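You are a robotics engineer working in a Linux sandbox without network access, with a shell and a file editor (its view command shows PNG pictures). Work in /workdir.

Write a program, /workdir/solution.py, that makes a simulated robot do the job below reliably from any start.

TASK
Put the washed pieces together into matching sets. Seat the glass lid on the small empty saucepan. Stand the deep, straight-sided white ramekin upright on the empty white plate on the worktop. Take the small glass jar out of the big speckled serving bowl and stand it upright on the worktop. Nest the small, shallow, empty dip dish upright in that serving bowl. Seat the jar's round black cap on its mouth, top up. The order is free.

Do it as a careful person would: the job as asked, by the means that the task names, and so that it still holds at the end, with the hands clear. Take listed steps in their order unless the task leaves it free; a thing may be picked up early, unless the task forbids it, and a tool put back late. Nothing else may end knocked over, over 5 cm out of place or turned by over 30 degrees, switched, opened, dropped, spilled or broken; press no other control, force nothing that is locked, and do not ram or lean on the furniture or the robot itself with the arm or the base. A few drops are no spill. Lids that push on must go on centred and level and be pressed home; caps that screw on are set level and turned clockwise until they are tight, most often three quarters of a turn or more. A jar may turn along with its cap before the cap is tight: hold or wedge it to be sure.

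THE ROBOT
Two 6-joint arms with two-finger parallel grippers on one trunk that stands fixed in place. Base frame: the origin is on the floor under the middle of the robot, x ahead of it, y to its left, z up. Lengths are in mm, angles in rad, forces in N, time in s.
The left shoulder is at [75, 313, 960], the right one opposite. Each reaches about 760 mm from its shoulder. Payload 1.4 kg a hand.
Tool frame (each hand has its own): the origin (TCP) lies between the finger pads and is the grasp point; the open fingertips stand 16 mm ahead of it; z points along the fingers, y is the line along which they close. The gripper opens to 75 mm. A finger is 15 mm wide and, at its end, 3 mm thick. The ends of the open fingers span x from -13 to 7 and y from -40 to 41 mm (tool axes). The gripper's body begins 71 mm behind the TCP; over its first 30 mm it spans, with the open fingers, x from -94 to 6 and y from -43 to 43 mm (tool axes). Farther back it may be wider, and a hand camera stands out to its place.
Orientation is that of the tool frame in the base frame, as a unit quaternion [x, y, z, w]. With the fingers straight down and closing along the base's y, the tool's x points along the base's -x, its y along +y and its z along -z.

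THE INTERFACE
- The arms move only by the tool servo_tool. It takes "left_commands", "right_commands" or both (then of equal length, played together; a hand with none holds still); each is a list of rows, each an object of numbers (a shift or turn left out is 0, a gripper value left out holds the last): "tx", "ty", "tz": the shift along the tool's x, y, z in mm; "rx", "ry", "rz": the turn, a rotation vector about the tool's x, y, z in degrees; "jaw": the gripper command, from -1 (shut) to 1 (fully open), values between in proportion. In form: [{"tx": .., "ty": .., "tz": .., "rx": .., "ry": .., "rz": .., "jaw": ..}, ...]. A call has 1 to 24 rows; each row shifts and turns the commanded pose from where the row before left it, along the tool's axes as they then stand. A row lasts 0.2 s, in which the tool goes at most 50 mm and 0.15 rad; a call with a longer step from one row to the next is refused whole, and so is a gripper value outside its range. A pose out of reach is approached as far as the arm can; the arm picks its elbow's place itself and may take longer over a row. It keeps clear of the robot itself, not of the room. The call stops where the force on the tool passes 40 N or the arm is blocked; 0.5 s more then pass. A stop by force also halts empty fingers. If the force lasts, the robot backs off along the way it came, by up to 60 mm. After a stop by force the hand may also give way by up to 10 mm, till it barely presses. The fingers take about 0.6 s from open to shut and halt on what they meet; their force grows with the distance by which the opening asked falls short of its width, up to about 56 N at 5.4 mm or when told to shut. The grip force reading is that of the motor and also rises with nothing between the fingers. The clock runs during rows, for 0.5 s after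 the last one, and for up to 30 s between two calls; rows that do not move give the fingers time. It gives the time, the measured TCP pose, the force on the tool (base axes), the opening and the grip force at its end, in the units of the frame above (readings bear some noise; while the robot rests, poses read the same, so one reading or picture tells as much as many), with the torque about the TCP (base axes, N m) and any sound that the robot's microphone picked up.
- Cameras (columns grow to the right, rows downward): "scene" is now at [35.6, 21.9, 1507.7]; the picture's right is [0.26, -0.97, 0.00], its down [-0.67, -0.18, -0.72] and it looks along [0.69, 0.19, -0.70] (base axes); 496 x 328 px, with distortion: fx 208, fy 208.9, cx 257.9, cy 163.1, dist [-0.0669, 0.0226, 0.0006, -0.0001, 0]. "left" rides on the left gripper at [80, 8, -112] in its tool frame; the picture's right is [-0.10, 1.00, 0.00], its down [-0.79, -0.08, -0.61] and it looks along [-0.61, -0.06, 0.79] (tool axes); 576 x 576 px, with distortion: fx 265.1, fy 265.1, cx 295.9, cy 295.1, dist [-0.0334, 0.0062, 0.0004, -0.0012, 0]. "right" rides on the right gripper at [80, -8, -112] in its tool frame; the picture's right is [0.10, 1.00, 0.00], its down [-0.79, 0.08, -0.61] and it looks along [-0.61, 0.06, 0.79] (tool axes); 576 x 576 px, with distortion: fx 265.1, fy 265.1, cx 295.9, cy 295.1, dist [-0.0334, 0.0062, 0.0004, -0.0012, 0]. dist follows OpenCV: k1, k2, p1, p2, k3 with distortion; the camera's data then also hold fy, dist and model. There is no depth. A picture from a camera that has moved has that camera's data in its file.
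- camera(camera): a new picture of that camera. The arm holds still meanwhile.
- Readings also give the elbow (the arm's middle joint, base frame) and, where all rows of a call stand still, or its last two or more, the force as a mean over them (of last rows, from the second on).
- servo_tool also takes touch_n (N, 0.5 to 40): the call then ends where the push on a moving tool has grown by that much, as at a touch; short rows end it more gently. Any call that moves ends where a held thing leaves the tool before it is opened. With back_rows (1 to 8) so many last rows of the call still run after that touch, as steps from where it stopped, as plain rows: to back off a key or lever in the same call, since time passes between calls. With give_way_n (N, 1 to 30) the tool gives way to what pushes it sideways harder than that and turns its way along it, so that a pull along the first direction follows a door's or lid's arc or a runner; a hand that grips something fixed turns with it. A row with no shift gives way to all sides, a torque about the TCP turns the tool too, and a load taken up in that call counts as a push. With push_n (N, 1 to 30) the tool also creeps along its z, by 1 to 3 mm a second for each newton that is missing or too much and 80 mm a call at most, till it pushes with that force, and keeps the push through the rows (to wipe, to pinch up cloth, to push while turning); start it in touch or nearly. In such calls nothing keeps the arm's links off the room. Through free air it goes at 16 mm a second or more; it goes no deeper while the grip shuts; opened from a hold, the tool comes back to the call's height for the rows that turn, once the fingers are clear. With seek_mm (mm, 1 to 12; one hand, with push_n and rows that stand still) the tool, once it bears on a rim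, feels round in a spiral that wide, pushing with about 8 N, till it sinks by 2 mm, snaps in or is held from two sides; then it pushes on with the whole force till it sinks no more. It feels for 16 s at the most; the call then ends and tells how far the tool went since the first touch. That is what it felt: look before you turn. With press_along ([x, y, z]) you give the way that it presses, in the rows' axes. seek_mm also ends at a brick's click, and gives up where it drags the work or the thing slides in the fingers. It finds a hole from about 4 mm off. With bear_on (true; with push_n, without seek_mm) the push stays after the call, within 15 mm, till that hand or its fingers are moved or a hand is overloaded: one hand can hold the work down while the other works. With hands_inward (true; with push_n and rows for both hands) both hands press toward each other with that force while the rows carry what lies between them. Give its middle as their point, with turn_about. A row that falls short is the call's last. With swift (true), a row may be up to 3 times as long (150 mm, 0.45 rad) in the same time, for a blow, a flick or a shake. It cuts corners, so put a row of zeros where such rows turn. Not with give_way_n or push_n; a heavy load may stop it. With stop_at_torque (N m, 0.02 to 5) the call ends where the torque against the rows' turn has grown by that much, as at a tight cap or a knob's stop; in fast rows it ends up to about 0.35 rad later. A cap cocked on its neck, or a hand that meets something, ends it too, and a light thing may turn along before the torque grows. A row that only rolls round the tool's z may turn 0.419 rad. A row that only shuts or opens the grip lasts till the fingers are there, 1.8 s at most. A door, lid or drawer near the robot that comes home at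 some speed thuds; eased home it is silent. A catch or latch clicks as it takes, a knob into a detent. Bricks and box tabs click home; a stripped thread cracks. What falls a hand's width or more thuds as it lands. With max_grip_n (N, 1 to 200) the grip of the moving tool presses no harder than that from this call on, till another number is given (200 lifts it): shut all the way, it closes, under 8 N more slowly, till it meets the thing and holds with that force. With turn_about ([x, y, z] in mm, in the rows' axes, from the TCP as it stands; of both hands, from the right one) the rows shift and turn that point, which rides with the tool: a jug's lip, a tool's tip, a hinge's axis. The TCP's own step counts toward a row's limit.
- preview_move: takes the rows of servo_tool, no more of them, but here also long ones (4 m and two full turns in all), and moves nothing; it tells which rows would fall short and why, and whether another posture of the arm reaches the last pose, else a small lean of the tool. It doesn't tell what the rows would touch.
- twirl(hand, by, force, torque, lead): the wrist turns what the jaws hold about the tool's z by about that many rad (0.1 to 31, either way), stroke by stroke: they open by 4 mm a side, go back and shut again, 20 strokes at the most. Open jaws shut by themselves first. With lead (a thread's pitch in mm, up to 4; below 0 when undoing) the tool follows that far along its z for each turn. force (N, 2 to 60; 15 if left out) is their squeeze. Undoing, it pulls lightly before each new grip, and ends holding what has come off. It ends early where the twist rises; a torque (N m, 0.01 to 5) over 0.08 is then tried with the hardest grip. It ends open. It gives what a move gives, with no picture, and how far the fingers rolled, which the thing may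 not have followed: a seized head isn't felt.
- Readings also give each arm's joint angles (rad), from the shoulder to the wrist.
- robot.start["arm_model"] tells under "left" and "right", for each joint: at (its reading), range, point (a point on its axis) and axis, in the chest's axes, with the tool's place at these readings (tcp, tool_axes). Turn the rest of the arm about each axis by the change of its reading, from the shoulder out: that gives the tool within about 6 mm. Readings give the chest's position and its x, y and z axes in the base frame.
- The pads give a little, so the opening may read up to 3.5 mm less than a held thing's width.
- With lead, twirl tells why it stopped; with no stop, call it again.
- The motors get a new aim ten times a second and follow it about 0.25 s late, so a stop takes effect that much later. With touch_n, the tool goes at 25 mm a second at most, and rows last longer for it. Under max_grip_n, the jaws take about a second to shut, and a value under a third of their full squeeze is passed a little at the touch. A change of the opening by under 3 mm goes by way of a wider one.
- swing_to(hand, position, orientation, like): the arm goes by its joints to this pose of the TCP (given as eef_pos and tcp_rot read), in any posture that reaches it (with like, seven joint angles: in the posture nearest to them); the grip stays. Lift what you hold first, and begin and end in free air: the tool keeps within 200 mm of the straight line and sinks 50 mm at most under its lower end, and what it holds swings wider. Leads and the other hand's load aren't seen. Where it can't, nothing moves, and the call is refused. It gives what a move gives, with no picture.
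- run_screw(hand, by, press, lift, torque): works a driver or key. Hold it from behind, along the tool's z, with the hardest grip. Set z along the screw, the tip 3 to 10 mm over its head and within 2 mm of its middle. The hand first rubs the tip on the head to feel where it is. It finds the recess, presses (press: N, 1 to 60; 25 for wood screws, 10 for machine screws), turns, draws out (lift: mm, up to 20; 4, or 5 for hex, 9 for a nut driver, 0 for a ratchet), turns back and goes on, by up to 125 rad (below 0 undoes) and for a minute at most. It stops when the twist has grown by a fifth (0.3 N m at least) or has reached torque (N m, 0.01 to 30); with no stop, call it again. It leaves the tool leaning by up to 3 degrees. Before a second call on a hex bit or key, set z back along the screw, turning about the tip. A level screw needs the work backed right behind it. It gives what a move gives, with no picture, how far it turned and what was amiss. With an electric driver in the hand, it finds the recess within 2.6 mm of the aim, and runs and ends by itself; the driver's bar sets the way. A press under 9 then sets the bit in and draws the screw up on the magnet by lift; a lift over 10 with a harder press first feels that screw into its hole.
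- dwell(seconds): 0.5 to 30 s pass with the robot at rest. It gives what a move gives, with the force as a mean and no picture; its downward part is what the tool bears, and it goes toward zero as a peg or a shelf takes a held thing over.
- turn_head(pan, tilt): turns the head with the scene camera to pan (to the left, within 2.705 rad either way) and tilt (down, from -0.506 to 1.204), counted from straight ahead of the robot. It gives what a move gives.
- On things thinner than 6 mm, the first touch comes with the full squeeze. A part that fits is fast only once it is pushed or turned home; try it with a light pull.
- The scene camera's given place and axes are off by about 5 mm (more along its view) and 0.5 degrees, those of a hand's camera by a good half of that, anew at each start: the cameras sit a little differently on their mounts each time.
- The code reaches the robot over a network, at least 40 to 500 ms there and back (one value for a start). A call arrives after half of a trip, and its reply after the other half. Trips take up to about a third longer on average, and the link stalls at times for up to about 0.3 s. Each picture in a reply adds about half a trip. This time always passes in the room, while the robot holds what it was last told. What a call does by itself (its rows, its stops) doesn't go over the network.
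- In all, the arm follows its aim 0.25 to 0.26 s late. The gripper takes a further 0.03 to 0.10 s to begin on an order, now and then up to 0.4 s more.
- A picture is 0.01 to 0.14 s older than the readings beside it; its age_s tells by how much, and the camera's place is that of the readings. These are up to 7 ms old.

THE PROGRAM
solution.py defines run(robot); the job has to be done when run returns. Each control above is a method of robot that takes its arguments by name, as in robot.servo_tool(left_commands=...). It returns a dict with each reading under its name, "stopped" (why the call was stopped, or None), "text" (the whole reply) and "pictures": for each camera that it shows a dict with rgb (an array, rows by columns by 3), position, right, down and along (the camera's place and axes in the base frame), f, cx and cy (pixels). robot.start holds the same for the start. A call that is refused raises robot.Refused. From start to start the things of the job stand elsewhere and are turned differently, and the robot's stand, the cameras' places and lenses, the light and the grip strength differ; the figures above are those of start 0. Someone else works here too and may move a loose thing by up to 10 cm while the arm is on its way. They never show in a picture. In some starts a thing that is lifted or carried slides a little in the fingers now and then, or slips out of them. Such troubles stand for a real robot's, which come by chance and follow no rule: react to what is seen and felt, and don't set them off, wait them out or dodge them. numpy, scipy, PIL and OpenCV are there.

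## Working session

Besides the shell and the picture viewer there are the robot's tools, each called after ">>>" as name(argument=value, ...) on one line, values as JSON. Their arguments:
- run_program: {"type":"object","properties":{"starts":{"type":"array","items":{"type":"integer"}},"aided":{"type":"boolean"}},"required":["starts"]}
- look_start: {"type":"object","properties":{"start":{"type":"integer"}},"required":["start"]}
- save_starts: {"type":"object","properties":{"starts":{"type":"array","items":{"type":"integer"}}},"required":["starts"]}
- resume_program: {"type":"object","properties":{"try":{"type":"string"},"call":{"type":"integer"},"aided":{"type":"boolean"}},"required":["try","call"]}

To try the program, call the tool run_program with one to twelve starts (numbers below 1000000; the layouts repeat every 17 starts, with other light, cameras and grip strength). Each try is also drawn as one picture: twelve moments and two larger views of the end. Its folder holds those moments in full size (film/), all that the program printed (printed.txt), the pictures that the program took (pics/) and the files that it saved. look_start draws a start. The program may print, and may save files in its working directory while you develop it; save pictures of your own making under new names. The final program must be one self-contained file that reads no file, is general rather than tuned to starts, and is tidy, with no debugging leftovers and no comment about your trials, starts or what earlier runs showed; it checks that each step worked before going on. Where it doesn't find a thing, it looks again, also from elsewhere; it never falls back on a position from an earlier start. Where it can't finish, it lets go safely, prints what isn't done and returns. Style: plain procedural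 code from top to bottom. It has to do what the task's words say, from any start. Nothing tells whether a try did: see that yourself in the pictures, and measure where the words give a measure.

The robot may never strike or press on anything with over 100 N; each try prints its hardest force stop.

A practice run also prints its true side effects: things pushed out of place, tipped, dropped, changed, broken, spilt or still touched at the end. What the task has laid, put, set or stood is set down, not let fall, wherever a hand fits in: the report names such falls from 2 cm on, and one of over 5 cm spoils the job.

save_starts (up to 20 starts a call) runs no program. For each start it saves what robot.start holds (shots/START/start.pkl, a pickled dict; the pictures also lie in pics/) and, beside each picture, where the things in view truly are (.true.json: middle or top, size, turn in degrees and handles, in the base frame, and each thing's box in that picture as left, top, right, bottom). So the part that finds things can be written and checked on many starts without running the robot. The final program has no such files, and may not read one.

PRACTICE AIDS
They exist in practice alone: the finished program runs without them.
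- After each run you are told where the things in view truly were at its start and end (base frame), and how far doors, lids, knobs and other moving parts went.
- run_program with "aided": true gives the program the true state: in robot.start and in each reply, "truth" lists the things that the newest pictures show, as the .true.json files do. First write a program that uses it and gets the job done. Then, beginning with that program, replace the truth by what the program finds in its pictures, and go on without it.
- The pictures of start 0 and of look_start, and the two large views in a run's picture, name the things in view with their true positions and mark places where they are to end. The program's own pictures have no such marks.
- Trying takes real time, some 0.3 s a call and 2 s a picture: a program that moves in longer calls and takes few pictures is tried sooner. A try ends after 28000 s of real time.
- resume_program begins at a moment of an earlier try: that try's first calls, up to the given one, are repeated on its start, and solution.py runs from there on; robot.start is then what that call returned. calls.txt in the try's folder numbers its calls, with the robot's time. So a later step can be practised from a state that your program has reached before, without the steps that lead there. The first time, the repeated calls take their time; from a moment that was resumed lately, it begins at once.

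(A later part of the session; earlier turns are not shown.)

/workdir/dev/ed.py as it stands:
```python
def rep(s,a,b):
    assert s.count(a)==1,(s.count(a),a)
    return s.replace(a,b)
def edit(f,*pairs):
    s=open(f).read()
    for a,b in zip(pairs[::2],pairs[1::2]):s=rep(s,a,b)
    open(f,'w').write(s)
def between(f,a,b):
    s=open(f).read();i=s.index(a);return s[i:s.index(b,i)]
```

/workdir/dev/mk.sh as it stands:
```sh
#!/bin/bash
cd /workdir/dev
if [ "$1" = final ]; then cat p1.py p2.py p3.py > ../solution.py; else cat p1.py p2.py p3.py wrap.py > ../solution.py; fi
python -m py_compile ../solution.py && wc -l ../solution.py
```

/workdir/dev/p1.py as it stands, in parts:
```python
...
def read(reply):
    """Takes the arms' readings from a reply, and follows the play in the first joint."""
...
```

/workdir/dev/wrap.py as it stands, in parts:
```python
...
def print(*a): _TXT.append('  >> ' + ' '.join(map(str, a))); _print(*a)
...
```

```bash
cd /workdir/dev; sed -n 1,360p p3.py
```

```text
# ---------------------------------------------------------------- room for the hand

def along_line(corners, gap=5):
    corners = np.array(corners, float)
    run = np.r_[0, np.cumsum(norm(np.diff(corners, axis=0), axis=1))]
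    steps = np.linspace(0, run[-1], int(run[-1] / gap) + 2)
    return np.stack([np.interp(steps, run, column) for column in corners.T], 1)


def hand_balls(hand, opening, load=None, grip=None):
    """Balls (x, y, z, radius, 1 where they may come close to the work) that cover the hand and its load."""
    x, _, z = along_line(PAD).T
    thickness = np.interp(-z, [-8, 15, 53], [2.7, 6.3, 23])
    balls = [np.c_[x, side * (opening / 2 + out * thickness), z, 0 * z, z > -20]
             for side in (-1, 1) for out in (0, 1)]
    camera = (87, 8.7 * SIDE[hand], -121)
    body = [(-94, -43, -71), (6, -43, -71), (6, 43, -71), (6, 43, -101), (6, -43, -101), (6, -43, -71),
            (6, 43, -71), (-94, 43, -71)]
    for points, radius in ((along_line(body, 8), 0), (along_line([(-15, 0, -122), camera]), 8), ([camera], 19)):
        balls.append(np.c_[points, np.tile((radius, 0), (len(points), 1))])
    if load:
        shape = shapes[load]
        points = np.vstack([ring(r, z, 24) for r, z in zip(shape['r'][1:6], shape['z'][1:6])])
        balls.append(np.c_[carry_points(grip, points), np.tile((0, 1), (len(points), 1))])
    return np.vstack(balls)


def obstacles(*without):
    return {name: inv(thing_pose(name)) for name, thing in things.items()
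            if not thing['hand'] and name not in without and thing['on'] not in without}


def clearance(tool, balls, standing, work=()):
    """The least gap from the balls to the standing things and the worktop. The work may be touched."""
    points, radius, free = carry_points(tool, balls[:, :3]), balls[:, 3], 100 * balls[:, 4]
    above, before = points[:, 2] - TOP, worktop.get('front', 0) - 10 - points[:, 0]
    gaps = [np.maximum(above, before) - radius + free * ('worktop' in work)]
    for name, back in standing.items():
        if norm(carry_points(back, tool[:3, 3])[:2]) < shapes[name]['radius'] + 220:
            gaps.append(distance(shapes[name], carry_points(back, points)) - radius + free * (name in work))
    return np.min(gaps)


# ---------------------------------------------------------------- moving

def joints_for(hand, tool):
    """The joint angles that bring the tool to a true pose, and the span that this needs."""
    joints, span = inverse(hand, tool @ inv(offset((hand, 'tool')) @ offset((hand, 'flex'))))
    return joints - belief['mean'][SLOT[hand, 'joints']], span


def raised(hand, tool, lift, longest=509):
    """A pose lifted, and drawn toward the shoulder as far as the arm's length asks for."""
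    tool = frame((0, 0, lift)) @ tool
    for _ in range(4):
        joints, span = joints_for(hand, tool)
        if span < longest + .3:
            break
        tool = frame(1.1 * (longest - span) * np.array([np.cos(joints[0]), np.sin(joints[0]), 0])) @ tool
    return tool


def between(start, end, count):
    """Poses on the straight way from one pose to another, without the first."""
    change = twist(inv(start) @ end)
    return [start @ frame(share * change[:3], share * change[3:]) for share in np.arange(1, count + 1) / count]


def joint_path(hand, poses):
    return [np.clip(joints_for(hand, pose)[0], LOWEST, HIGHEST) for pose in poses]


def steps_along(hand, aims):
    poses = [forward(hand, aim) for aim in aims]
    return np.array([twist(inv(a) @ b) for a, b in zip(poses, poses[1:])])


def send(robot, hand, aims, pace, opening=None, rest=1, most_twist=None):
    """Plays a list of commanded joint angles in calls that start and end softly. The pace is in mm a row.

    With a limit on the twist about the upright axis, it goes in small bits and ends where that is passed.
    """
    arm = arms[hand]
    aims = np.array([arm['aim'], *np.clip(aims, LOWEST - .06, HIGHEST + .06)])
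    steps = steps_along(hand, aims)
    rows_needed = np.max([norm(steps[:, :3], axis=1) / pace, norm(steps[:, 3:], axis=1) / .11,
                          abs(np.diff(aims[:, :4], axis=0)).max(1) * 280 / pace], axis=0)
    run = np.r_[0, np.cumsum(rows_needed + 1e-6)]
    calls = int(np.ceil(run[-1] / (2 if most_twist else 20)))
    eased = np.cumsum(np.convolve(np.ones(int(np.ceil(run[-1] / calls))), np.ones(3)))
    for call in range(calls):
        marks = (call + np.r_[0, eased] / eased[-1]) * run[-1] / calls
        path = np.stack([np.interp(marks, run, column) for column in aims.T], 1)
        rows = [dict(zip(('tx', 'ty', 'tz', 'rx', 'ry', 'rz'), map(float, [*step[:3], *np.degrees(step[3:])])))
                for step in [*steps_along(hand, path), *np.zeros((rest, 6))]]
        if opening is not None:
            rows[0]['jaw'] = opening / 37.5 - 1
            arm['wide'] = opening or arm['wide']
        try:
            reply = robot.servo_tool(**{hand + '_commands': rows})
        except robot.Refused as refusal:
            raise Setback(f'a move of the {hand} arm was refused: {refusal}', None)
        read(reply)
        arm['aim'] = path[-1]
        if reply['stopped'] or 'out of reach' in reply['text']:
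            for halted in arms.values() if reply['stopped'] else [arm]:
                halted.update(aim=halted['joints'].copy(), way=np.zeros(6), sag=np.zeros(6))
            raise Setback(f"the {hand} arm stopped: {reply['stopped'] or 'out of reach'}", None)
        if most_twist and arm['moment'] > most_twist:
            break


def bearing(hand, joints, weight):
    """What has to be commanded beyond the joint angles to bear a weight."""
    heights = [forward(hand, joints + change)[2, 3] for change in 1e-3 * np.eye(6)]
    return weight * GIVE * 1e3 * (heights - forward(hand, joints)[2, 3])


def follow(robot, hand, path, pace=30, opening=None, most_twist=None):
    """Moves through joint angles. A joint that turns round is first commanded across its friction and play."""
    arm = arms[hand]
    aim, motor, link = arm['aim'], arm['joints'], arm['joints'] + arm['slack']
    aims = []
    for goal in path:
        moving = abs(goal - link) > .0012
        way = np.where(moving, np.sign(goal - link), arm['way'])
        load = bearing(hand, goal, WEIGHTS[held_by(hand)])
        aim = aim + FRICTION * (way - arm['way']) + load - arm['sag']
        aims.append(aim)
        step = moving * (goal + PLAY * way - motor)
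        aim, motor, link = aim + step, motor + step, np.where(moving, goal, link)
        arm.update(way=way, sag=load)
        aims.append(aim)
    arm['due'] = motor
    send(robot, hand, aims, pace, opening, most_twist=most_twist)


def go_straight(robot, hand, goal, pace=10):
    change = twist(inv(tool_pose(hand)) @ goal)
    count = 1 + int(max(norm(change[:3]) / 15, norm(change[3:]) / .15))
    follow(robot, hand, joint_path(hand, between(tool_pose(hand), goal, count)), pace)


def miss(hand, goal):
    """How far the tool is from a pose: sideways and in height."""
    error = (tool_pose(hand) - goal)[:3, 3]
    return norm(error[:2]), abs(error[2])


def settle(robot, hand, goal, sideways, height):
    for _ in range(8):
        if np.all(np.less(miss(hand, goal), (sideways, height))):
            break
        go_straight(robot, hand, goal)


def travel(robot, hand, goal, opening=None):
    """Goes up, across and down to a pose or as near as there is room, no higher than it takes to pass all things."""
    start, load, standing = tool_pose(hand), held_by(hand), obstacles()
    balls = hand_balls(hand, max(arms[hand]['opening'], opening or 0), load, load and inv(start) @ thing_pose(load))
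    margin = 18 if arms[hand]['known'] else 40
    for _ in range(10):
        if clearance(goal, balls, standing) < 6:
            goal = raised(hand, goal, 10)
    for height in np.arange(min(start[2, 3], goal[2, 3]), TOP + 290, 12):
        up, down = (joint_path(hand, [raised(hand, pose, lift) for lift in
                                      np.linspace(0, max(height - pose[2, 3], 0), 6)]) for pose in (start, goal))
        across = np.linspace(up[-1], down[-1], 16)
        gaps = [clearance(tool_pose(hand, joints=joints), balls, standing) for joints in across]
        if min(gaps) >= margin:
            break
    if height > start[2, 3] + 3:
        follow(robot, hand, up[1:], 16)
    follow(robot, hand, across[1:], 24 if load else 36, opening)
    if height > goal[2, 3] + 3:
        follow(robot, hand, down[-2::-1], 16)


def park_pose(hand):
    return tool_frame((230, 560 * SIDE[hand], 1080), 55 * SIDE[hand], 25)


def is_parked(hand):
    return max(miss(hand, park_pose(hand))) < 40


def park(robot, hand):
    if not is_parked(hand):
        travel(robot, hand, park_pose(hand), None if held_by(hand) else 75)


def leave_start(robot, hand):
    """Brings a hand from wherever it starts up and out of the head's view."""
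    start = tool_pose(hand)
    poses = between(start, frame((-20, 0, max(980 - start[2, 3], 0))) @ start, 4)
    poses += between(poses[-1], park_pose(hand), 10)
    follow(robot, hand, joint_path(hand, poses), 36, 75)


# ---------------------------------------------------------------- choosing grasps and places

def holds(name):
    """The ways to hold a piece, as (cost, pose of the tool in the piece's axes)."""
    radius, height, depth, _, _, tilts, lean = PINCHES[name]
    found = []
    for tilt in tilts:
        tilted = tool_frame((0, 0, 0), 0, tilt)
        pinch = np.array([-2., 0, 4])
        if depth:
            x, _, z = carry_points(tilted, along_line(PAD, 1)).T
            under = x[z < z.min() + depth + min(depth, 6) * bool(radius)]
            pinch = carry_points(inv(tilted), np.array([(under.min() + under.max()) / 2, 0, z.min() + depth]))
        for side in (-1, 1) if radius else (0,):
            hold = tool_frame((0, side * radius, height), 0, tilt, -side * lean) @ frame(-pinch)
            found.append((((tilt - 25) / 20) ** 2, hold))
    return found


def pose_cost(hand, tool, balls, standing, work):
    """What speaks against working at a pose: a stretched arm, a bent wrist, little room there and above."""
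    joints, span = joints_for(hand, frame((0, 0, 12)) @ tool)
    if span > 510 or np.any(joints < LOWEST + .02) or np.any(joints > HIGHEST - .02):
        return np.inf
    gap = min(clearance(raised(hand, tool, lift), balls, standing, work) for lift in (0, 25, 60))
    if gap < 3:
        return np.inf
    return (max(span - 485, 0) / 10) ** 2 + (max(22 - gap, 0) / 6) ** 2 + 1.5 * (joints[4] ** 2 + joints[5] ** 2)


def best_pose(hand, hold, spots, balls, standing, work, now=None):
    """The cheapest (cost, tool pose, spot) for a hold over all headings and spots, keeping near a present pose."""
    best = (np.inf, None, None)
    facing = np.arctan2(-hold[0, 1], hold[1, 1])
    for penalty, spot in spots:
        x, y = (spot - shoulder(hand))[:2]
        headings = np.arctan2(y, x) + np.radians([0, -15, 15, -30, 30, -45, 45, -65, 65])
        present = None if now is None else np.arctan2(-now[0, 1], now[1, 1])
        for heading in headings if now is None else [present, *headings]:
            tool = frame(spot, (0, 0, heading - facing)) @ hold
            cost = penalty + (3 if now is not None and heading != present else 0)
            if cost < best[0]:
                best = min(best, (cost + pose_cost(hand, tool, balls, standing, work), tool, spot), key=lambda b: b[0])
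    return best


def slanted_pose(hand, name, hold, spots, seat, slants, now=None):
    """The cheapest (cost, tool pose) that stands a held piece on one of the spots, upright or a little slanted."""
    balls, standing = hand_balls(hand, PINCHES[name][3], name, inv(hold)), obstacles(name)
    facing = frame(turn=(0, 0, np.arctan2(-hold[0, 1], hold[1, 1])))
    best = (np.inf, None)
    for slant in slants:
        for turn in carry_points(facing, ring(slant, 0, 4 if slant else 1)):
            if 100 * slant < best[0]:
                leant = frame((0, 0, slant * shapes[name]['r'][1]), turn) @ hold
                cost, tool, _ = best_pose(hand, leant, spots, balls, standing, (seat, 'worktop'), now)
                best = min(best, (cost + 100 * slant, tool), key=lambda option: option[0])
    return best


def screwing_holds(holder):
    """In the jar's axes, how one hand holds it from the front, and in the cap's, the other's clockwise stroke."""
    facing = -30 * SIDE[holder]
    headings = facing + 84 * SIDE[holder] + STROKE * np.linspace(.5, -.5, 9)
    return (tool_frame((0, 0, 19), facing, 91) @ frame((0, 0, -6)),  # low and level, for the other hand to pass
            [tool_frame((0, 0, 9.5), heading, 34) @ frame((2, 0, -8)) for heading in headings])


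def screwing_cost(holder, place):
    """What speaks against screwing the cap on with the jar at a place."""
    hold, stroke = screwing_holds(holder)
    standing, turner, mouth = obstacles('jar', 'cap'), OTHER[holder], frame(place + (0, 0, SEATS['cap'][1]))
    return (pose_cost(holder, frame(place) @ hold, hand_balls(holder, 75), standing, ('worktop',))
            + max(pose_cost(turner, mouth @ end, hand_balls(turner, 75), standing, ()) for end in stroke[::8]))


def crowding(name, places):
    """What speaks against standing a piece at places that are near other things."""
    gap = np.min([norm((places - place_of(other))[:, :2], axis=1) - shapes[other]['radius'] - shapes[name]['radius']
                  for other in obstacles(name)], axis=0)
    return np.where(gap > 15, (np.maximum(90 - gap, 0) / 20) ** 2, np.inf)


def stretch(hand, places):
    return (np.maximum(norm((places - shoulder(hand))[..., :2], axis=-1) - 450, 0) / 50) ** 2


def cheapest(costs, places):
    return [(costs[i] - costs.min(), places[i]) for i in np.argsort(costs)[:4] if costs[i] < np.inf]


def goal_spots(name):
    """Where a piece is to end, as (cost, place), and what it will rest on."""
    if name == 'jar':
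        places = grid([worktop['front'] + 60], np.arange(-240, 241, 15), TOP)[0]
        costs = crowding(name, places) + [min(screwing_cost(hand, place) for hand in SIDE) for place in places]
        for other in {'jar', 'cap'} & set(things):
            costs += np.min([stretch(hand, places) + stretch(hand, place_of(other)) for hand in SIDE], axis=0)
        return cheapest(costs, places), 'worktop'
    seat, height, _ = SEATS[name]
    middle = place_of(seat) + (0, 0, height)
    shifts = ring(12, 0, 6) if name in ('ramekin', 'dish') else []
    return [(0, middle)] + [(4, middle + shift) for shift in shifts], seat


def choose_grasp(name, favourite=None):
    """The hand and the hold that serve best both where the piece stands and where it is to go."""
    spots, seat = goal_spots(name)
    best = (np.inf, None, None)
    for slant in SLANTS[name]:
        for hand in SIDE:
            balls = hand_balls(hand, PINCHES[name][3])
            for cost, hold in holds(name):
                cost += 2 * (favourite not in (None, hand))
                if cost < best[0]:
                    cost += slanted_pose(hand, name, hold, spots, seat, [slant])[0]
                if cost < best[0]:
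                    more, tool, _ = best_pose(hand, hold, [(0, place_of(name))], balls, obstacles(), (name, 'worktop'))
                    best = min(best, (cost + more, hand, tool), key=lambda option: option[0])
        if best[1]:
            return best[1], frame(-place_of(name)) @ best[2]
    raise Setback(f'no hand can bring the {name} to its place', name)


# ---------------------------------------------------------------- picking up and setting down

def top_of(name):
    """The height of a standing thing with what is on it."""
    return max(place_of(one)[2] + shapes[one]['height'] for one in things if name in (one, things[one]['on']))


def headroom(name, tool):
    """How far the tool has to rise for the fingers to clear a standing piece."""
    return top_of(name) - carry_points(tool, PAD)[:, 2].min() + 10


def view_pose(hand, name, like):
    """A pose above a piece from which the hand's camera sees all of it, turned about as a given pose is."""
    top = place_of(name)
    top[2] = max(top_of(one) for one in (name, things[name]['on']) if one in things) + 45
    heading, tilt = np.degrees([np.arctan2(-like[0, 1], like[1, 1]), np.arccos(-like[2, 2])])
    return raised(hand, tool_frame(top, heading, min(tilt, 45)) @ frame((0, 0, -45)), 0)


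def inspect(robot, hand, name, like):
    """Looks at a standing piece from close by."""
    travel(robot, hand, view_pose(hand, name, like), 75)
    if look(robot, hand, name).get(name, (0, 0))[1] < 20:
        raise Setback(f'the {name} does not show', name)


def set_fingers(robot, hand, opening):
    send(robot, hand, [arms[hand]['aim']], 10, opening, 2)


def release(robot, hand):
    """Takes all push and pull off the arm, then opens the fingers as wide as they came."""
    send(robot, hand, [arms[hand]['joints']], 6)
    arms[hand].update(way=np.zeros(6), sag=np.zeros(6))
```

```bash
cd /workdir/dev; sed -n 361,690p p3.py
```

```text
    set_fingers(robot, hand, arms[hand]['wide'])


def rise(robot, hand, lift):
    start = tool_pose(hand)
    follow(robot, hand, joint_path(hand, [raised(hand, start, part) for part in np.linspace(5, lift, 6)]), 10)


def is_gripped(hand, name):
    least, most = PINCHES[name][4]
    return least < arms[hand]['opening'] < most


def straddle(robot, hand, name, grasp, opening):
    """Brings the open fingers down around a piece by sight."""
    def goal(lift=0):
        return raised(hand, frame(place_of(name)) @ grasp, lift, 511)

    above = headroom(name, goal())
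    travel(robot, hand, goal(above + 12), opening)
    go_straight(robot, hand, goal(above))
    look(robot, hand, name)
    settle(robot, hand, goal(above), 2, 4)
    go_straight(robot, hand, goal())
    look(robot, hand, name)
    settle(robot, hand, goal(), 2, 2.5)


def pinch(robot, hand, name):
    set_fingers(robot, hand, 0)
    if not is_gripped(hand, name):
        raise Setback(f'the fingers did not close on the {name}', None)


def find_grasp(robot, name):
    """Looks at a piece from close by with the hand that suits it best. Gives that hand and its grasp."""
    hand = None
    for _ in range(3):
        chosen, grasp = choose_grasp(name, hand)
        if chosen == hand:
            return hand, grasp
        if hand:
            park(robot, hand)
        hand = chosen
        loosen(.6 * SHIFT, name)
        inspect(robot, hand, name, grasp)
    raise Setback(f'no hand suits the {name}', None)


def lean_down(robot, hand, below, steps):
    """Leans on lightly, step by step, until something bears the hand below a given height."""
    arm = arms[hand]
    for _ in range(steps):
        height = tool_pose(hand)[2, 3]
        follow(robot, hand, [arm['joints'] + arm['slack'] + bearing(hand, arm['joints'], -1.2)], 4)
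        if height - 2.5 < tool_pose(hand)[2, 3] < below:
            break


def pick_up(robot, hand, name, grasp):
    """Takes a piece and lifts it a little. A piece that slips meanwhile is put back."""
    radius, height, _, opening, *_ = PINCHES[name]
    straddle(robot, hand, name, grasp, opening)
    before, seat = thing_pose(name), things[name]['on']
    pinch(robot, hand, name)
    start, width = tool_pose(hand), arms[hand]['opening']
    grip = inv(start) @ before
    beside = carry_points(grip, np.array([0, 0, height]))[1]
    grip[1, 3] += np.sign(beside) * radius - beside
    for rider in [one for one in things if things[one]['on'] == name]:
        del things[rider]
    things[name].update(hand=hand, grip=grip, on=None, at=before[:3, 3])
    forget(name, spread=[2, 1, 2, .06, .04, .04] if radius else [1.5, 1, 1.5, .015, .02, .015])
    try:
        go_straight(robot, hand, raised(hand, start, 35, 511))
        if arms[hand]['opening'] < max(width - 4, EMPTY):
            raise Setback(f'the {name} slipped', None)
        look(robot, hand, name)
    except Setback:
        if arms[hand]['opening'] > EMPTY:
            go_straight(robot, hand, raised(hand, start, 20, 511), 4)
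            lean_down(robot, hand, np.inf, 6)
        release(robot, hand)
        set_standing(name, before[:3, 3], seat)
        raise


def level_pose(hand, name, spots, seat, now=None):
    """The tool pose that stands the held piece on one of the spots, as upright as reach and room allow."""
    pose = thing_pose(name)
    hold = frame(turn=np.cross(pose[:3, 2], (0, 0, 1))) @ frame(-pose[:3, 3]) @ tool_pose(hand)
    tool = slanted_pose(hand, name, hold, spots, seat, SLANTS[name], now)[1]
    if tool is None:
        raise Setback(f'the {name} cannot be brought to the {seat} as it is held', None)
    return tool


def lower(robot, hand, goal):
    go_straight(robot, hand, goal, 4)
    lean_down(robot, hand, goal[2, 3] + 3, 4)


def rest_height(name, seat):
    return TOP if seat == 'worktop' else place_of(seat)[2] + SEATS[name][1]


def let_go(robot, hand, name, seat):
    """Opens the fingers and draws the hand up and away from a piece that has been set down."""
    place = place_of(name)
    release(robot, hand)
    place[2] = rest_height(name, seat)
    set_standing(name, place, None if seat == 'worktop' else seat, [3, 3, 3, .1, .1, .002])
    worktop['seated'] = worktop['seated'] - {name} if seat == 'worktop' else worktop['seated'] | {name}
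    rise(robot, hand, headroom(name, tool_pose(hand)) + 10)


def set_down(robot, hand, name):
    """Carries the held piece over its seat, aligns it by sight, lowers it until it sits, and lets go."""
    spots, seat = goal_spots(name)
    both = (name,) if seat == 'worktop' else (name, seat)
    within, hover = ALIGNING[name]

    def goal(now):
        return level_pose(hand, name, spots if seat == 'worktop' else goal_spots(name)[0], seat, now)

    wall = 0 if seat == 'worktop' else top_of(seat) - rest_height(name, seat)
    final = goal(None)
    loosen(.5 * SHIFT, *both[1:])
    for back in (0,) if seat == 'worktop' else (100, 0):  # a seat's near side shows only from farther back
        travel(robot, hand, raised(hand, frame(final[:3, 2] * (-back, -back, 0)) @ final, max(45, wall + 20)))
        look(robot, hand, *both)
        final = goal(tool_pose(hand))
    travel(robot, hand, raised(hand, final, 45))
    for _ in range(4):
        for _ in range(4):
            over = raised(hand, goal(tool_pose(hand)), hover, 511)
            go_straight(robot, hand, over)
            settle(robot, hand, over, .8 * within, hover / 3)
            look(robot, hand, *both)
            final = goal(tool_pose(hand))
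            if miss(hand, final)[0] < within:
                break
        lower(robot, hand, final)
        look(robot, hand, name)
        if (tool_pose(hand) - goal(tool_pose(hand)))[2, 3] < LIMITS[name][1]:
            break
        rise(robot, hand, 10)
    let_go(robot, hand, name, seat)
    inspect(robot, hand, name, tool_pose(hand))


def put_aside(robot, hand, name):
    """Sets a held piece down on the worktop: where it came from, or else on the nearest clear part."""
    radius, spots = shapes[name]['radius'], [(0, things[name]['at'])]
    if things[name]['at'][2] > TOP + 3:
        places = grid(worktop['front'] + radius + np.arange(25, 71, 15),
                      worktop['hob'] - np.arange(210 + radius, 825 - radius, 15), TOP).reshape(-1, 3)
        far = norm(places - place_of(name), axis=1) / 200
        spots = cheapest(np.minimum(crowding(name, places), 1000) + stretch(hand, places) + far, places)
    try:
        goal = level_pose(hand, name, spots, 'worktop')
    except Setback:
        goal = frame(spots[0][1] - place_of(name)) @ tool_pose(hand)
    travel(robot, hand, raised(hand, goal, 45))
    lower(robot, hand, goal)
    let_go(robot, hand, name, 'worktop')


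# ---------------------------------------------------------------- screwing the cap on

def turn_cap(robot, hand, push):
    """Turns the pinched cap clockwise with a light push, by one stroke or until it resists. Tells how far."""
    start, middle = tool_pose(hand), place_of('cap')
    poses = [frame(middle, (0, 0, -turn)) @ frame(-middle) @ start for turn in np.radians(np.linspace(0, STROKE, 9))]
    path = [joints + bearing(hand, joints, -push) for joints in joint_path(hand, poses)]
    follow(robot, hand, path, 10, most_twist=TIGHT)
    return np.degrees(norm(twist(inv(start) @ tool_pose(hand))[3:]))


def tighten(robot):
    """Holds the jar with one hand and turns its cap with the other, stroke by stroke, until that resists."""
    holder = min(SIDE, key=lambda hand: screwing_cost(hand, place_of('jar')))
    turner, (hold, stroke) = OTHER[holder], screwing_holds(holder)
    loosen(.5 * SHIFT, 'jar', 'cap')
    inspect(robot, holder, 'cap', hold)
    straddle(robot, holder, 'jar', hold, 75)
    pinch(robot, holder, 'jar')
    loosen(.3 * SHIFT, 'jar', 'cap')
    apart = stroke[0] if holder == 'left' else stroke[-1]
    inspect(robot, turner, 'cap', apart)
    straddle(robot, turner, 'cap', apart, 75)
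    turned = stalls = 0
    for count in range(11):
        go_straight(robot, turner, frame(place_of('cap')) @ stroke[0])
        settle(robot, turner, frame(place_of('cap')) @ stroke[0], 2, 2.5)
        pinch(robot, turner, 'cap')
        angle = turn_cap(robot, turner, 2 if count < 5 else 6)
        turned, stalls = (turned + angle, 0) if angle > STALL else (turned, stalls + 1)
        worktop['tight'] = stalls >= (1 if turned > THREAD else 3)  # a grip that caught the jar stalls too
        release(robot, turner)
        loosen(.4 * SHIFT, 'jar', 'cap')
        loosen([0, 0, 1, .01, .01, 0], 'cap')
        if worktop['tight']:
            break
        go_straight(robot, turner, frame(place_of('cap')) @ apart)
        look(robot, turner, 'cap')
    rise(robot, turner, headroom('cap', tool_pose(turner)) + 30)
    park(robot, turner)
    release(robot, holder)
    rise(robot, holder, headroom('jar', tool_pose(holder)) + 10)
    inspect(robot, holder, 'cap', tool_pose(holder))


# ---------------------------------------------------------------- the job

def search(robot):
    """Finds all things: with the head, then with the head turned, then with the hands' cameras."""
    pan, tilt = robot.start['head pan, tilt']
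    survey(robot, 'scene')
    for turn, nod in ((-.4, .15), (.15, .25), (0, 0)):
        if len(things) < len(PROFILES):
            robot.turn_head(pan=pan + turn, tilt=min(tilt + nod, 1.2))
            survey(robot, 'scene')
    if 'front' not in worktop:
        return
    places = [(worktop['front'] + 60, worktop['hob'] - y, TOP) for y in (735, 535, 335)]
    for place in places + [place_of(name) for name in ('bowl', 'plate') if name in things]:
        hand = min(SIDE, key=lambda hand: norm(place - shoulder(hand)))
        if len(things) < len(PROFILES) and not held_by(hand):
            x, y, _ = place - shoulder(hand)
            over = raised(hand, tool_frame(place, np.degrees(np.arctan2(y, x)), 30), 165)
            travel(robot, hand, over, 75)
            look(robot, hand)
            survey(robot, hand)
            park(robot, hand)
    if len(things) < len(PROFILES) and worktop['doubted']:
        worktop['doubted'].clear()
        survey(robot, 'scene')


def is_done(step):
    """Whether a piece has been seen from close by to sit as it should; or whether the cap is tight."""
    if step == 'screwing':
        return worktop['tight'] and is_done('cap')
    if step not in things or things[step]['hand'] or not things[step]['checked']:
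        return False
    pose, on = thing_pose(step), things[step]['on']
    aside, proud, tilt = LIMITS[step]
    if pose[2, 2] < np.cos(tilt):
        return False
    if step == 'jar':
        return on is None and (worktop['tight'] or min(screwing_cost(hand, pose[:3, 3]) for hand in SIDE) < np.inf)
    return (on == SEATS[step][0] and on in things and norm((pose[:3, 3] - place_of(on))[:2]) < aside
            and pose[2, 3] - rest_height(step, on) < proud)


def is_due(step):
    """Whether a step is still to be taken, and can be now."""
    if worktop['tight'] and step in ('jar', 'cap', 'screwing'):
        return False
    if step == 'screwing':
        return is_done('cap') and is_done('jar')
    if step not in things or is_done(step):
        return False
    if step == 'dish' and 'jar' in things and things['jar']['on'] or step == 'cap' and not is_done('jar'):
        return False
    return step == 'jar' or SEATS[step][0] in things


def move(robot, name):
    """Brings a piece to its place, unless a close look shows that it is there."""
    hand, grasp = find_grasp(robot, name)
    if not is_done(name):
        pick_up(robot, hand, name, grasp)
        set_down(robot, hand, name)


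def free_hand(robot, hand):
    """Sets down what a hand still holds, opens it and lifts it above all things."""
    read(robot.dwell(seconds=.5))
    name = held_by(hand)
    if name and arms[hand]['opening'] > EMPTY:
        put_aside(robot, hand, name)
    elif name:
        del things[name]
    release(robot, hand)
    rise(robot, hand, max(TOP + 140 - tool_pose(hand)[2, 3], 10))


def recover(robot):
    """Brings both hands back to their parking places, empty; the upper one goes first."""
    for hand in sorted(SIDE, key=lambda hand: -tool_pose(hand)[2, 3]):
        for _ in range(3):
            try:
                if held_by(hand) or not is_parked(hand):
                    free_hand(robot, hand)
                    park(robot, hand)
            except Setback as setback:
                print(f'Setback on the way back: {setback.args[0]}.')


def run(robot):
    begin(robot.start)
    tries = dict.fromkeys(('lid', 'ramekin', 'jar', 'dish', 'cap', 'screwing'), 0)
    for turn in range(5 * len(tries)):
        try:
            for hand in SIDE:
                (park if turn else leave_start)(robot, hand)
            search(robot)
            step = next((step for step in tries if tries[step] < 4 and is_due(step)), None)
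            if step is None:
                break
            tries[step] += 1
            if step == 'screwing':
                tighten(robot)
            else:
                move(robot, step)
        except Setback as setback:
            why, missed = setback.args
            print(f'Setback: {why}.')
            recover(robot)
            lose(missed)
    recover(robot)
    undone = [step for step in tries if not is_done(step)]
    print('Not done: ' + ', '.join(undone) + '.' if undone else 'All pieces are in place and the cap is tight.')
```

```bash
cd /workdir; ls; ls -d */029* 2>/dev/null | head -20; cat dev/lg.sh; cat dev/t16.py
```

```text
__pycache__
dev
lay.py
pics
runs
shots
solution.py
start0
runs/029_start2011
runs/029_start2021
runs/029_start2033
runs/029_start2045
runs/029_start35
runs/029_start36
runs/029_start37
runs/029_start38
runs/029_start39
runs/029_start40
#!/bin/bash
# lg.sh run first last : the log between two call numbers, compact
awk -v a=${2:-0} -v b=${3:-9999} '/^[mL][0-9]/{n=substr($1,2)+0; sc=($2=="sc")} n>=a&&n<=b&&!(sc&&/^ +[a-z]+ \[/)' /workdir/runs/$1/dev.txt | sed -e 's#/follow##; s#go_straight#go#; s#/look##; s#^      #  #' | cut -c1-190
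import pickle, numpy as np, sys, glob, re
from scipy.spatial.transform import Rotation as R
for run in sys.argv[1:]:
    L={e['n']:e for e in pickle.load(open(f'../runs/{run}/log.pkl','rb'))}
    T=open(f'../runs/{run}/dev.txt').read().split('\n'); s=''; last=None; back=[]
    for l in T:
        if l[:1]=='m' and 'tighten/pinch' in l: last=int(l.split()[0][1:])
        if l[:1]=='m' and 'turn_cap' in l:
            n=int(l.split()[0][1:]); h={'l':'left','r':'right'}[l.split()[2]]
            a=(R.from_quat(L[last]['rep'][h+'_tcp_rot']).inv()*R.from_quat(L[n]['rep'][h+'_tcp_rot'])).magnitude()
            s+=f" | {np.degrees(a):.0f} M{L[n]['rep'][h+'_moment'][2]:.2f} o{L[n]['rep'][h+'_opening']:.1f}"
        m=re.search(r'yaw (\S+) (\S+) z(\S+)',l)
        if m and last and s and s[-1]!=')': s+=f" ({(float(m[1])-float(m[2]))%360:.0f} z{float(m[3])-900:.0f})"
    print(run,h[0],s)
```

```bash
cd /workdir/dev; export OMP_NUM_THREADS=1; python t16.py 029_start2045 029_start2011 029_start2021 029_start2033 029_start35 029_start36 029_start37 029_start38 029_start39 029_start40; for r in 2011 37; do echo == $r; cat ../runs/029_start$r/printed.txt | head -20; done
```

```text
029_start2045 r  | 75 M0.11 o49.7 (253 z85) | 75 M0.11 o49.4 (178 z85) | 75 M0.12 o49.4 (105 z84) | 49 M0.92 o49.4 (58 z84) | 3 M0.82 o49.1 (58 z83)
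029_start2011 r  | 75 M0.15 o49.5 (254 z85) | 75 M0.13 o49.2 (180 z85) | 74 M0.09 o49.2 (106 z84) | 48 M1.09 o49.0 (60 z84) | 2 M1.17 o49.2 (59 z83)
029_start2021 l  | 75 M0.08 o49.0 (273 z85) | 76 M0.09 o49.0 (197 z84) | 75 M0.06 o49.0 (121 z84) | 43 M0.62 o49.0 (80 z83) | 6 M1.36 o49.7 (79 z83)
029_start2033 r  | 75 M0.11 o49.5 (253 z85) | 75 M0.13 o49.5 (177 z85) | 75 M0.09 o49.5 (101 z84) | 47 M1.55 o49.5 (59 z84) | 1 M0.67 o49.2 (60 z83)
029_start35 r  | 75 M0.08 o49.6 (252 z85) | 75 M0.09 o49.6 (177 z85) | 75 M0.09 o49.6 (103 z84) | 51 M0.98 o49.3 (56 z84) | 2 M0.81 o49.3 (57 z83)
029_start36 r  | 75 M0.12 o49.6 (243 z85) | 74 M0.15 o49.6 (169 z85) | 74 M0.10 o49.6 (95 z84) | 49 M0.72 o49.6 (48 z83) | 2 M0.96 o49.4 (48 z83)
029_start37 r  | 75 M0.09 o49.7 (248 z85) | 74 M0.10 o49.5 (173 z84) | 74 M0.13 o49.4 (98 z84) | 49 M0.63 o49.3 (53 z84) | 4 M1.07 o49.3 (53 z83)
029_start38 r  | 74 M0.12 o49.8 (252 z85) | 75 M0.12 o49.5 (179 z84) | 75 M0.14 o49.5 (104 z84) | 51 M0.75 o49.2 (56 z83) | 7 M0.95 o49.2 (56 z83)
029_start39 r  | 75 M0.08 o49.6 (250 z85) | 75 M0.15 o49.6 (175 z84) | 74 M0.15 o49.5 (100 z84) | 49 M1.05 o49.5 (54 z84) | 2 M0.99 o49.1 (53 z83)
029_start40 r  | 74 M0.06 o49.4 (247 z85) | 75 M0.09 o49.7 (173 z84) | 74 M0.11 o49.7 (98 z84) | 51 M0.95 o49.4 (51 z84) | 2 M0.95 o49.4 (51 z83)
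== 2011
Setback: the dish is not where it was thought to be.
All pieces are in place and the cap is tight.
== 37
Setback: the right arm stopped: stopped in row 1 (right hand): the held thing left the tool; the commanded pose is now the measured one.
All pieces are in place and the cap is tight.
```

```bash
cd /workdir/dev; cat p1.py p2.py p3.py > /tmp/all.py; python - <<'E'
import ast,re
src=open('/tmp/all.py').read()
t=ast.parse(src)
names=[]
for n in t.body:
    if isinstance(n,(ast.FunctionDef,ast.ClassDef)): names.append(n.name)
    elif isinstance(n,ast.Assign):
        for x in ast.walk(n.targets[0]):
            if isinstance(x,ast.Name): names.append(x.id)
for n in names:
    c=len(re.findall(r'\b'+n+r'\b',src))
    if c<2: print('unused',n)
# unused locals/args
for f in ast.walk(t):
    if isinstance(f,ast.FunctionDef):
        st=set();ld=set()
        for x in ast.walk(f):
            if isinstance(x,ast.Name): (ld if isinstance(x.ctx,ast.Load) else st).add(x.id)
        for a in f.args.args: st.add(a.arg)
        u=st-ld-{'_'}
        if u: print(f.name,u)
for k in ["'due'","'wide'","'looked'","'way'","'sag'","'moment'","'slack'","'noise'","'given'","'grey'","'checked'", "'picture'"]:
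    print(k, src.count(k))
print(re.findall(r'truth|open\(|start ?\d|trial|debug',src))
E
grep -n "'due'" wrap.py t*.py | head
```

```text
'due' 1
'wide' 4
'looked' 4
'way' 3
'sag' 2
'moment' 1
'slack' 6
'noise' 2
'given' 2
'grey' 2
'checked' 4
'picture' 3
[]
wrap.py:74:        a = arms[hand]; t = tool_pose(hand); d = (t - tool_pose(hand, joints=a.get('due', a['joints']) + a['slack']))[:3, 3]; r = robot.last
```

```bash
cd /workdir/dev; python - <<'E'
from ed import *
edit('p3.py', "    arm['due'] = motor\n", "")
E
./mk.sh final; grep -n "due'" ../solution.py; ./lg.sh 029_start37 | grep -n -i -B12 -A25 "left the tool\|stopped" | cut -c1-170 | head -90
```

```text
1439 ../solution.py
128-m163 t395 r move/find_grasp/inspect/travel [431 -434 1010] short[-4.8 -2.3 -5.1] F[-2 2 -1] o75.0/0
129-L165 ri move/find_grasp/inspect/look d5/0.2 lid 0.40/21 dis* 0.79/180 gain [1] | dish [456.5 -436.7 899.9] t0.0 err[3.5 -6.7 -0.1] tt0
130-m166 t400 r move/pick_up/straddle/travel [460 -396 972] short[3.4 -0.1 3.4] F[-1 -0 2] o28.1/0
131-m167 t402 r move/pick_up/straddle/go [456 -396 955] short[-0.6 -0.7 -1.1] F[-4 0 -1] o28.1/0
132-L169 ri move/pick_up/straddle/look d1/0.4 lid 0.28/5 dis* 0.76/209 gain [-0] | dish [456.2 -436.8 899.9] t0.0 err[3.2 -6.8 -0.1] tt0
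133-m170 t407 r move/pick_up/straddle/go [457 -394 930] short[0.8 1.1 -1.2] F[1 -2 1] o28.1/0
134-L172 ri move/pick_up/straddle/look d1/0.1 dis* 0.73/207 gain [1] | dish [456.1 -437.0 899.9] t0.0 err[3.1 -7.0 -0.1] tt0
135-m173 t412 r move/pick_up/straddle/settle/go [456 -396 933] short[-0.1 0.1 1.1] F[5 0 0] o28.1/0
136-m174 t414 r move/pick_up/pinch/set_fingers [456 -396 934] short[0.1 -0.4 2.0] F[3 0 1] o2.9/58
137-m175 t417 r move/pick_up/go [454 -397 964] short[-2.4 -0.1 -4.9] F[-1 0 -3] o2.9/58
138-L177 ri move/pick_up/look d1/0.1 lid 0.10/4 dis* 0.73/180 gain [1] | dish [456.7 -438.1 929.2] t1.1 err[4.9 -7.3 -0.8] tt1
139-m178 t423 r move/set_down/travel [457 -397 1041] short[2.3 -0.0 5.7] F[-4 1 -3] o0.0/44
140:  !! call 179 stopped in row 1 (right hand): the held thing left the tool; the commanded pose is now the measured one ['stopped in row 1 (right hand): the held thing 
141-m179 t424 r move/set_down/travel [457 -397 1042] short[-108.0 -28.9 2.4] F[1 -0 0] o0.0/43
142:  >> Setback: the right arm stopped: stopped in row 1 (right hand): the held thing left the tool; the commanded pose is now the measured one.
143-m181 t427 r recover/free_hand/release [457 -397 1042] short[-108.0 -28.9 2.4] F[1 -1 1] o0.0/44
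144-m182 t429 r recover/free_hand/release/set_fingers [457 -397 1042] short[-108.2 -30.0 2.4] F[1 0 0] o27.9/0
145-m183 t431 r recover/free_hand/rise [457 -397 1051] short[0.5 0.8 -1.5] F[-1 1 0] o27.9/0
146-m184 t434 r recover/park/travel [229 -560 1083] short[-0.8 -0.3 2.5] F[2 -2 3] o74.8/0
147-L185 sc search/survey/survey d0/0.0 bow 0.74/90 pla 0.77/36 pan 0.49/45 cap 0.80/12 ram 0.56/40 lid 0.56/104 jar 0.66/37 dis 0.69/39
148-m186 t439 r move/find_grasp/inspect/travel [438 -403 1009] short[-3.4 0.8 -5.5] F[-4 1 -1] o74.8/0
149-L188 ri move/find_grasp/inspect/look d1/0.2 dis* 0.77/175 gain [0] | dish [463.3 -411.1 899.9] t0.0 err[3.3 -6.1 -0.1] tt0
150-m189 t445 r move/pick_up/straddle/travel [463 -371 974] short[2.4 -1.2 5.6] F[-0 0 2] o28.3/0
151-m190 t446 r move/pick_up/straddle/go [461 -370 956] short[0.2 0.2 -0.8] F[0 -0 1] o28.3/0
152-L192 ri move/pick_up/straddle/look d2/0.3 dis* 0.75/209 gain [1] | dish [463.0 -410.8 899.9] t0.0 err[3.0 -5.8 -0.1] tt0
153-m193 t452 r move/pick_up/straddle/go [460 -369 931] short[0.3 1.3 -0.5] F[2 -1 3] o28.3/0
154-L195 ri move/pick_up/straddle/look d1/0.1 dis* 0.71/208 gain [0] | dish [463.0 -410.6 899.9] t0.0 err[3.0 -5.6 -0.1] tt0
155-m196 t458 r move/pick_up/pinch/set_fingers [461 -370 929] short[0.1 0.3 -1.7] F[-2 -1 2] o6.6/58
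156-m197 t460 r move/pick_up/go [459 -369 960] short[-1.6 0.8 -4.3] F[4 -1 -3] o6.5/58
157-L199 ri move/pick_up/look d0/0.2 dis* 0.72/176 gain [1] | dish [462.6 -409.3 928.5] t1.4 err[3.8 -6.6 -0.5] tt2
158-m200 t466 r move/set_down/travel [458 -368 1033] short[-1.0 0.3 0.7] F[-4 -0 -4] o6.5/58
159-m201 t469 r move/set_down/travel [565 -369 1037] short[-0.6 -0.7 1.2] F[-7 1 -5] o1.7/58
160-L203 ri move/set_down/look d2/0.3 bow* 0.60/261 dis* 0.66/183 gain [96 96] MOVED | dish [593.6 -401.6 1001.3] t1.9 err[4.9 -5.0 0.3] tt2 | bowl [634.3 -379.9 900.5] t
161-m204 t475 r move/set_down/travel [582 -357 1041] short[0.2 0.0 -0.2] F[-11 0 -6] o1.7/57
162-L206 ri move/set_down/look d1/0.3 bow* 0.61/261 dis* 0.63/184 gain [2 1] | dish [611.4 -387.4 1004.5] t0.1 err[5.4 -5.4 0.5] tt1 | bowl [634.6 -379.8 900.5] t0.1 err[
163-m207 t482 r move/set_down/travel [611 -357 990] short[-0.2 1.9 0.7] F[1 -0 -0] o1.7/58
164-m208 t485 r move/set_down/go [609 -360 953] short[-2.1 -0.9 -6.9] F[8 -0 1] o1.7/58
165-m209 t487 r move/set_down/settle/go [612 -359 964] short[0.6 0.3 4.0] F[-0 -0 -1] o1.7/58
166-L211 ri move/set_down/look d2/0.0 bow* 0.59/268 dis* 0.67/184 gain [2 -1] | dish [642.8 -389.5 927.2] t0.4 err[5.7 -5.5 0.2] tt0 | bowl [634.4 -379.5 900.5] t0.1 err[
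167-m212 t495 r move/set_down/lower/go [612 -359 944] short[0.5 1.2 -0.5] F[8 -0 1] o1.7/58
```

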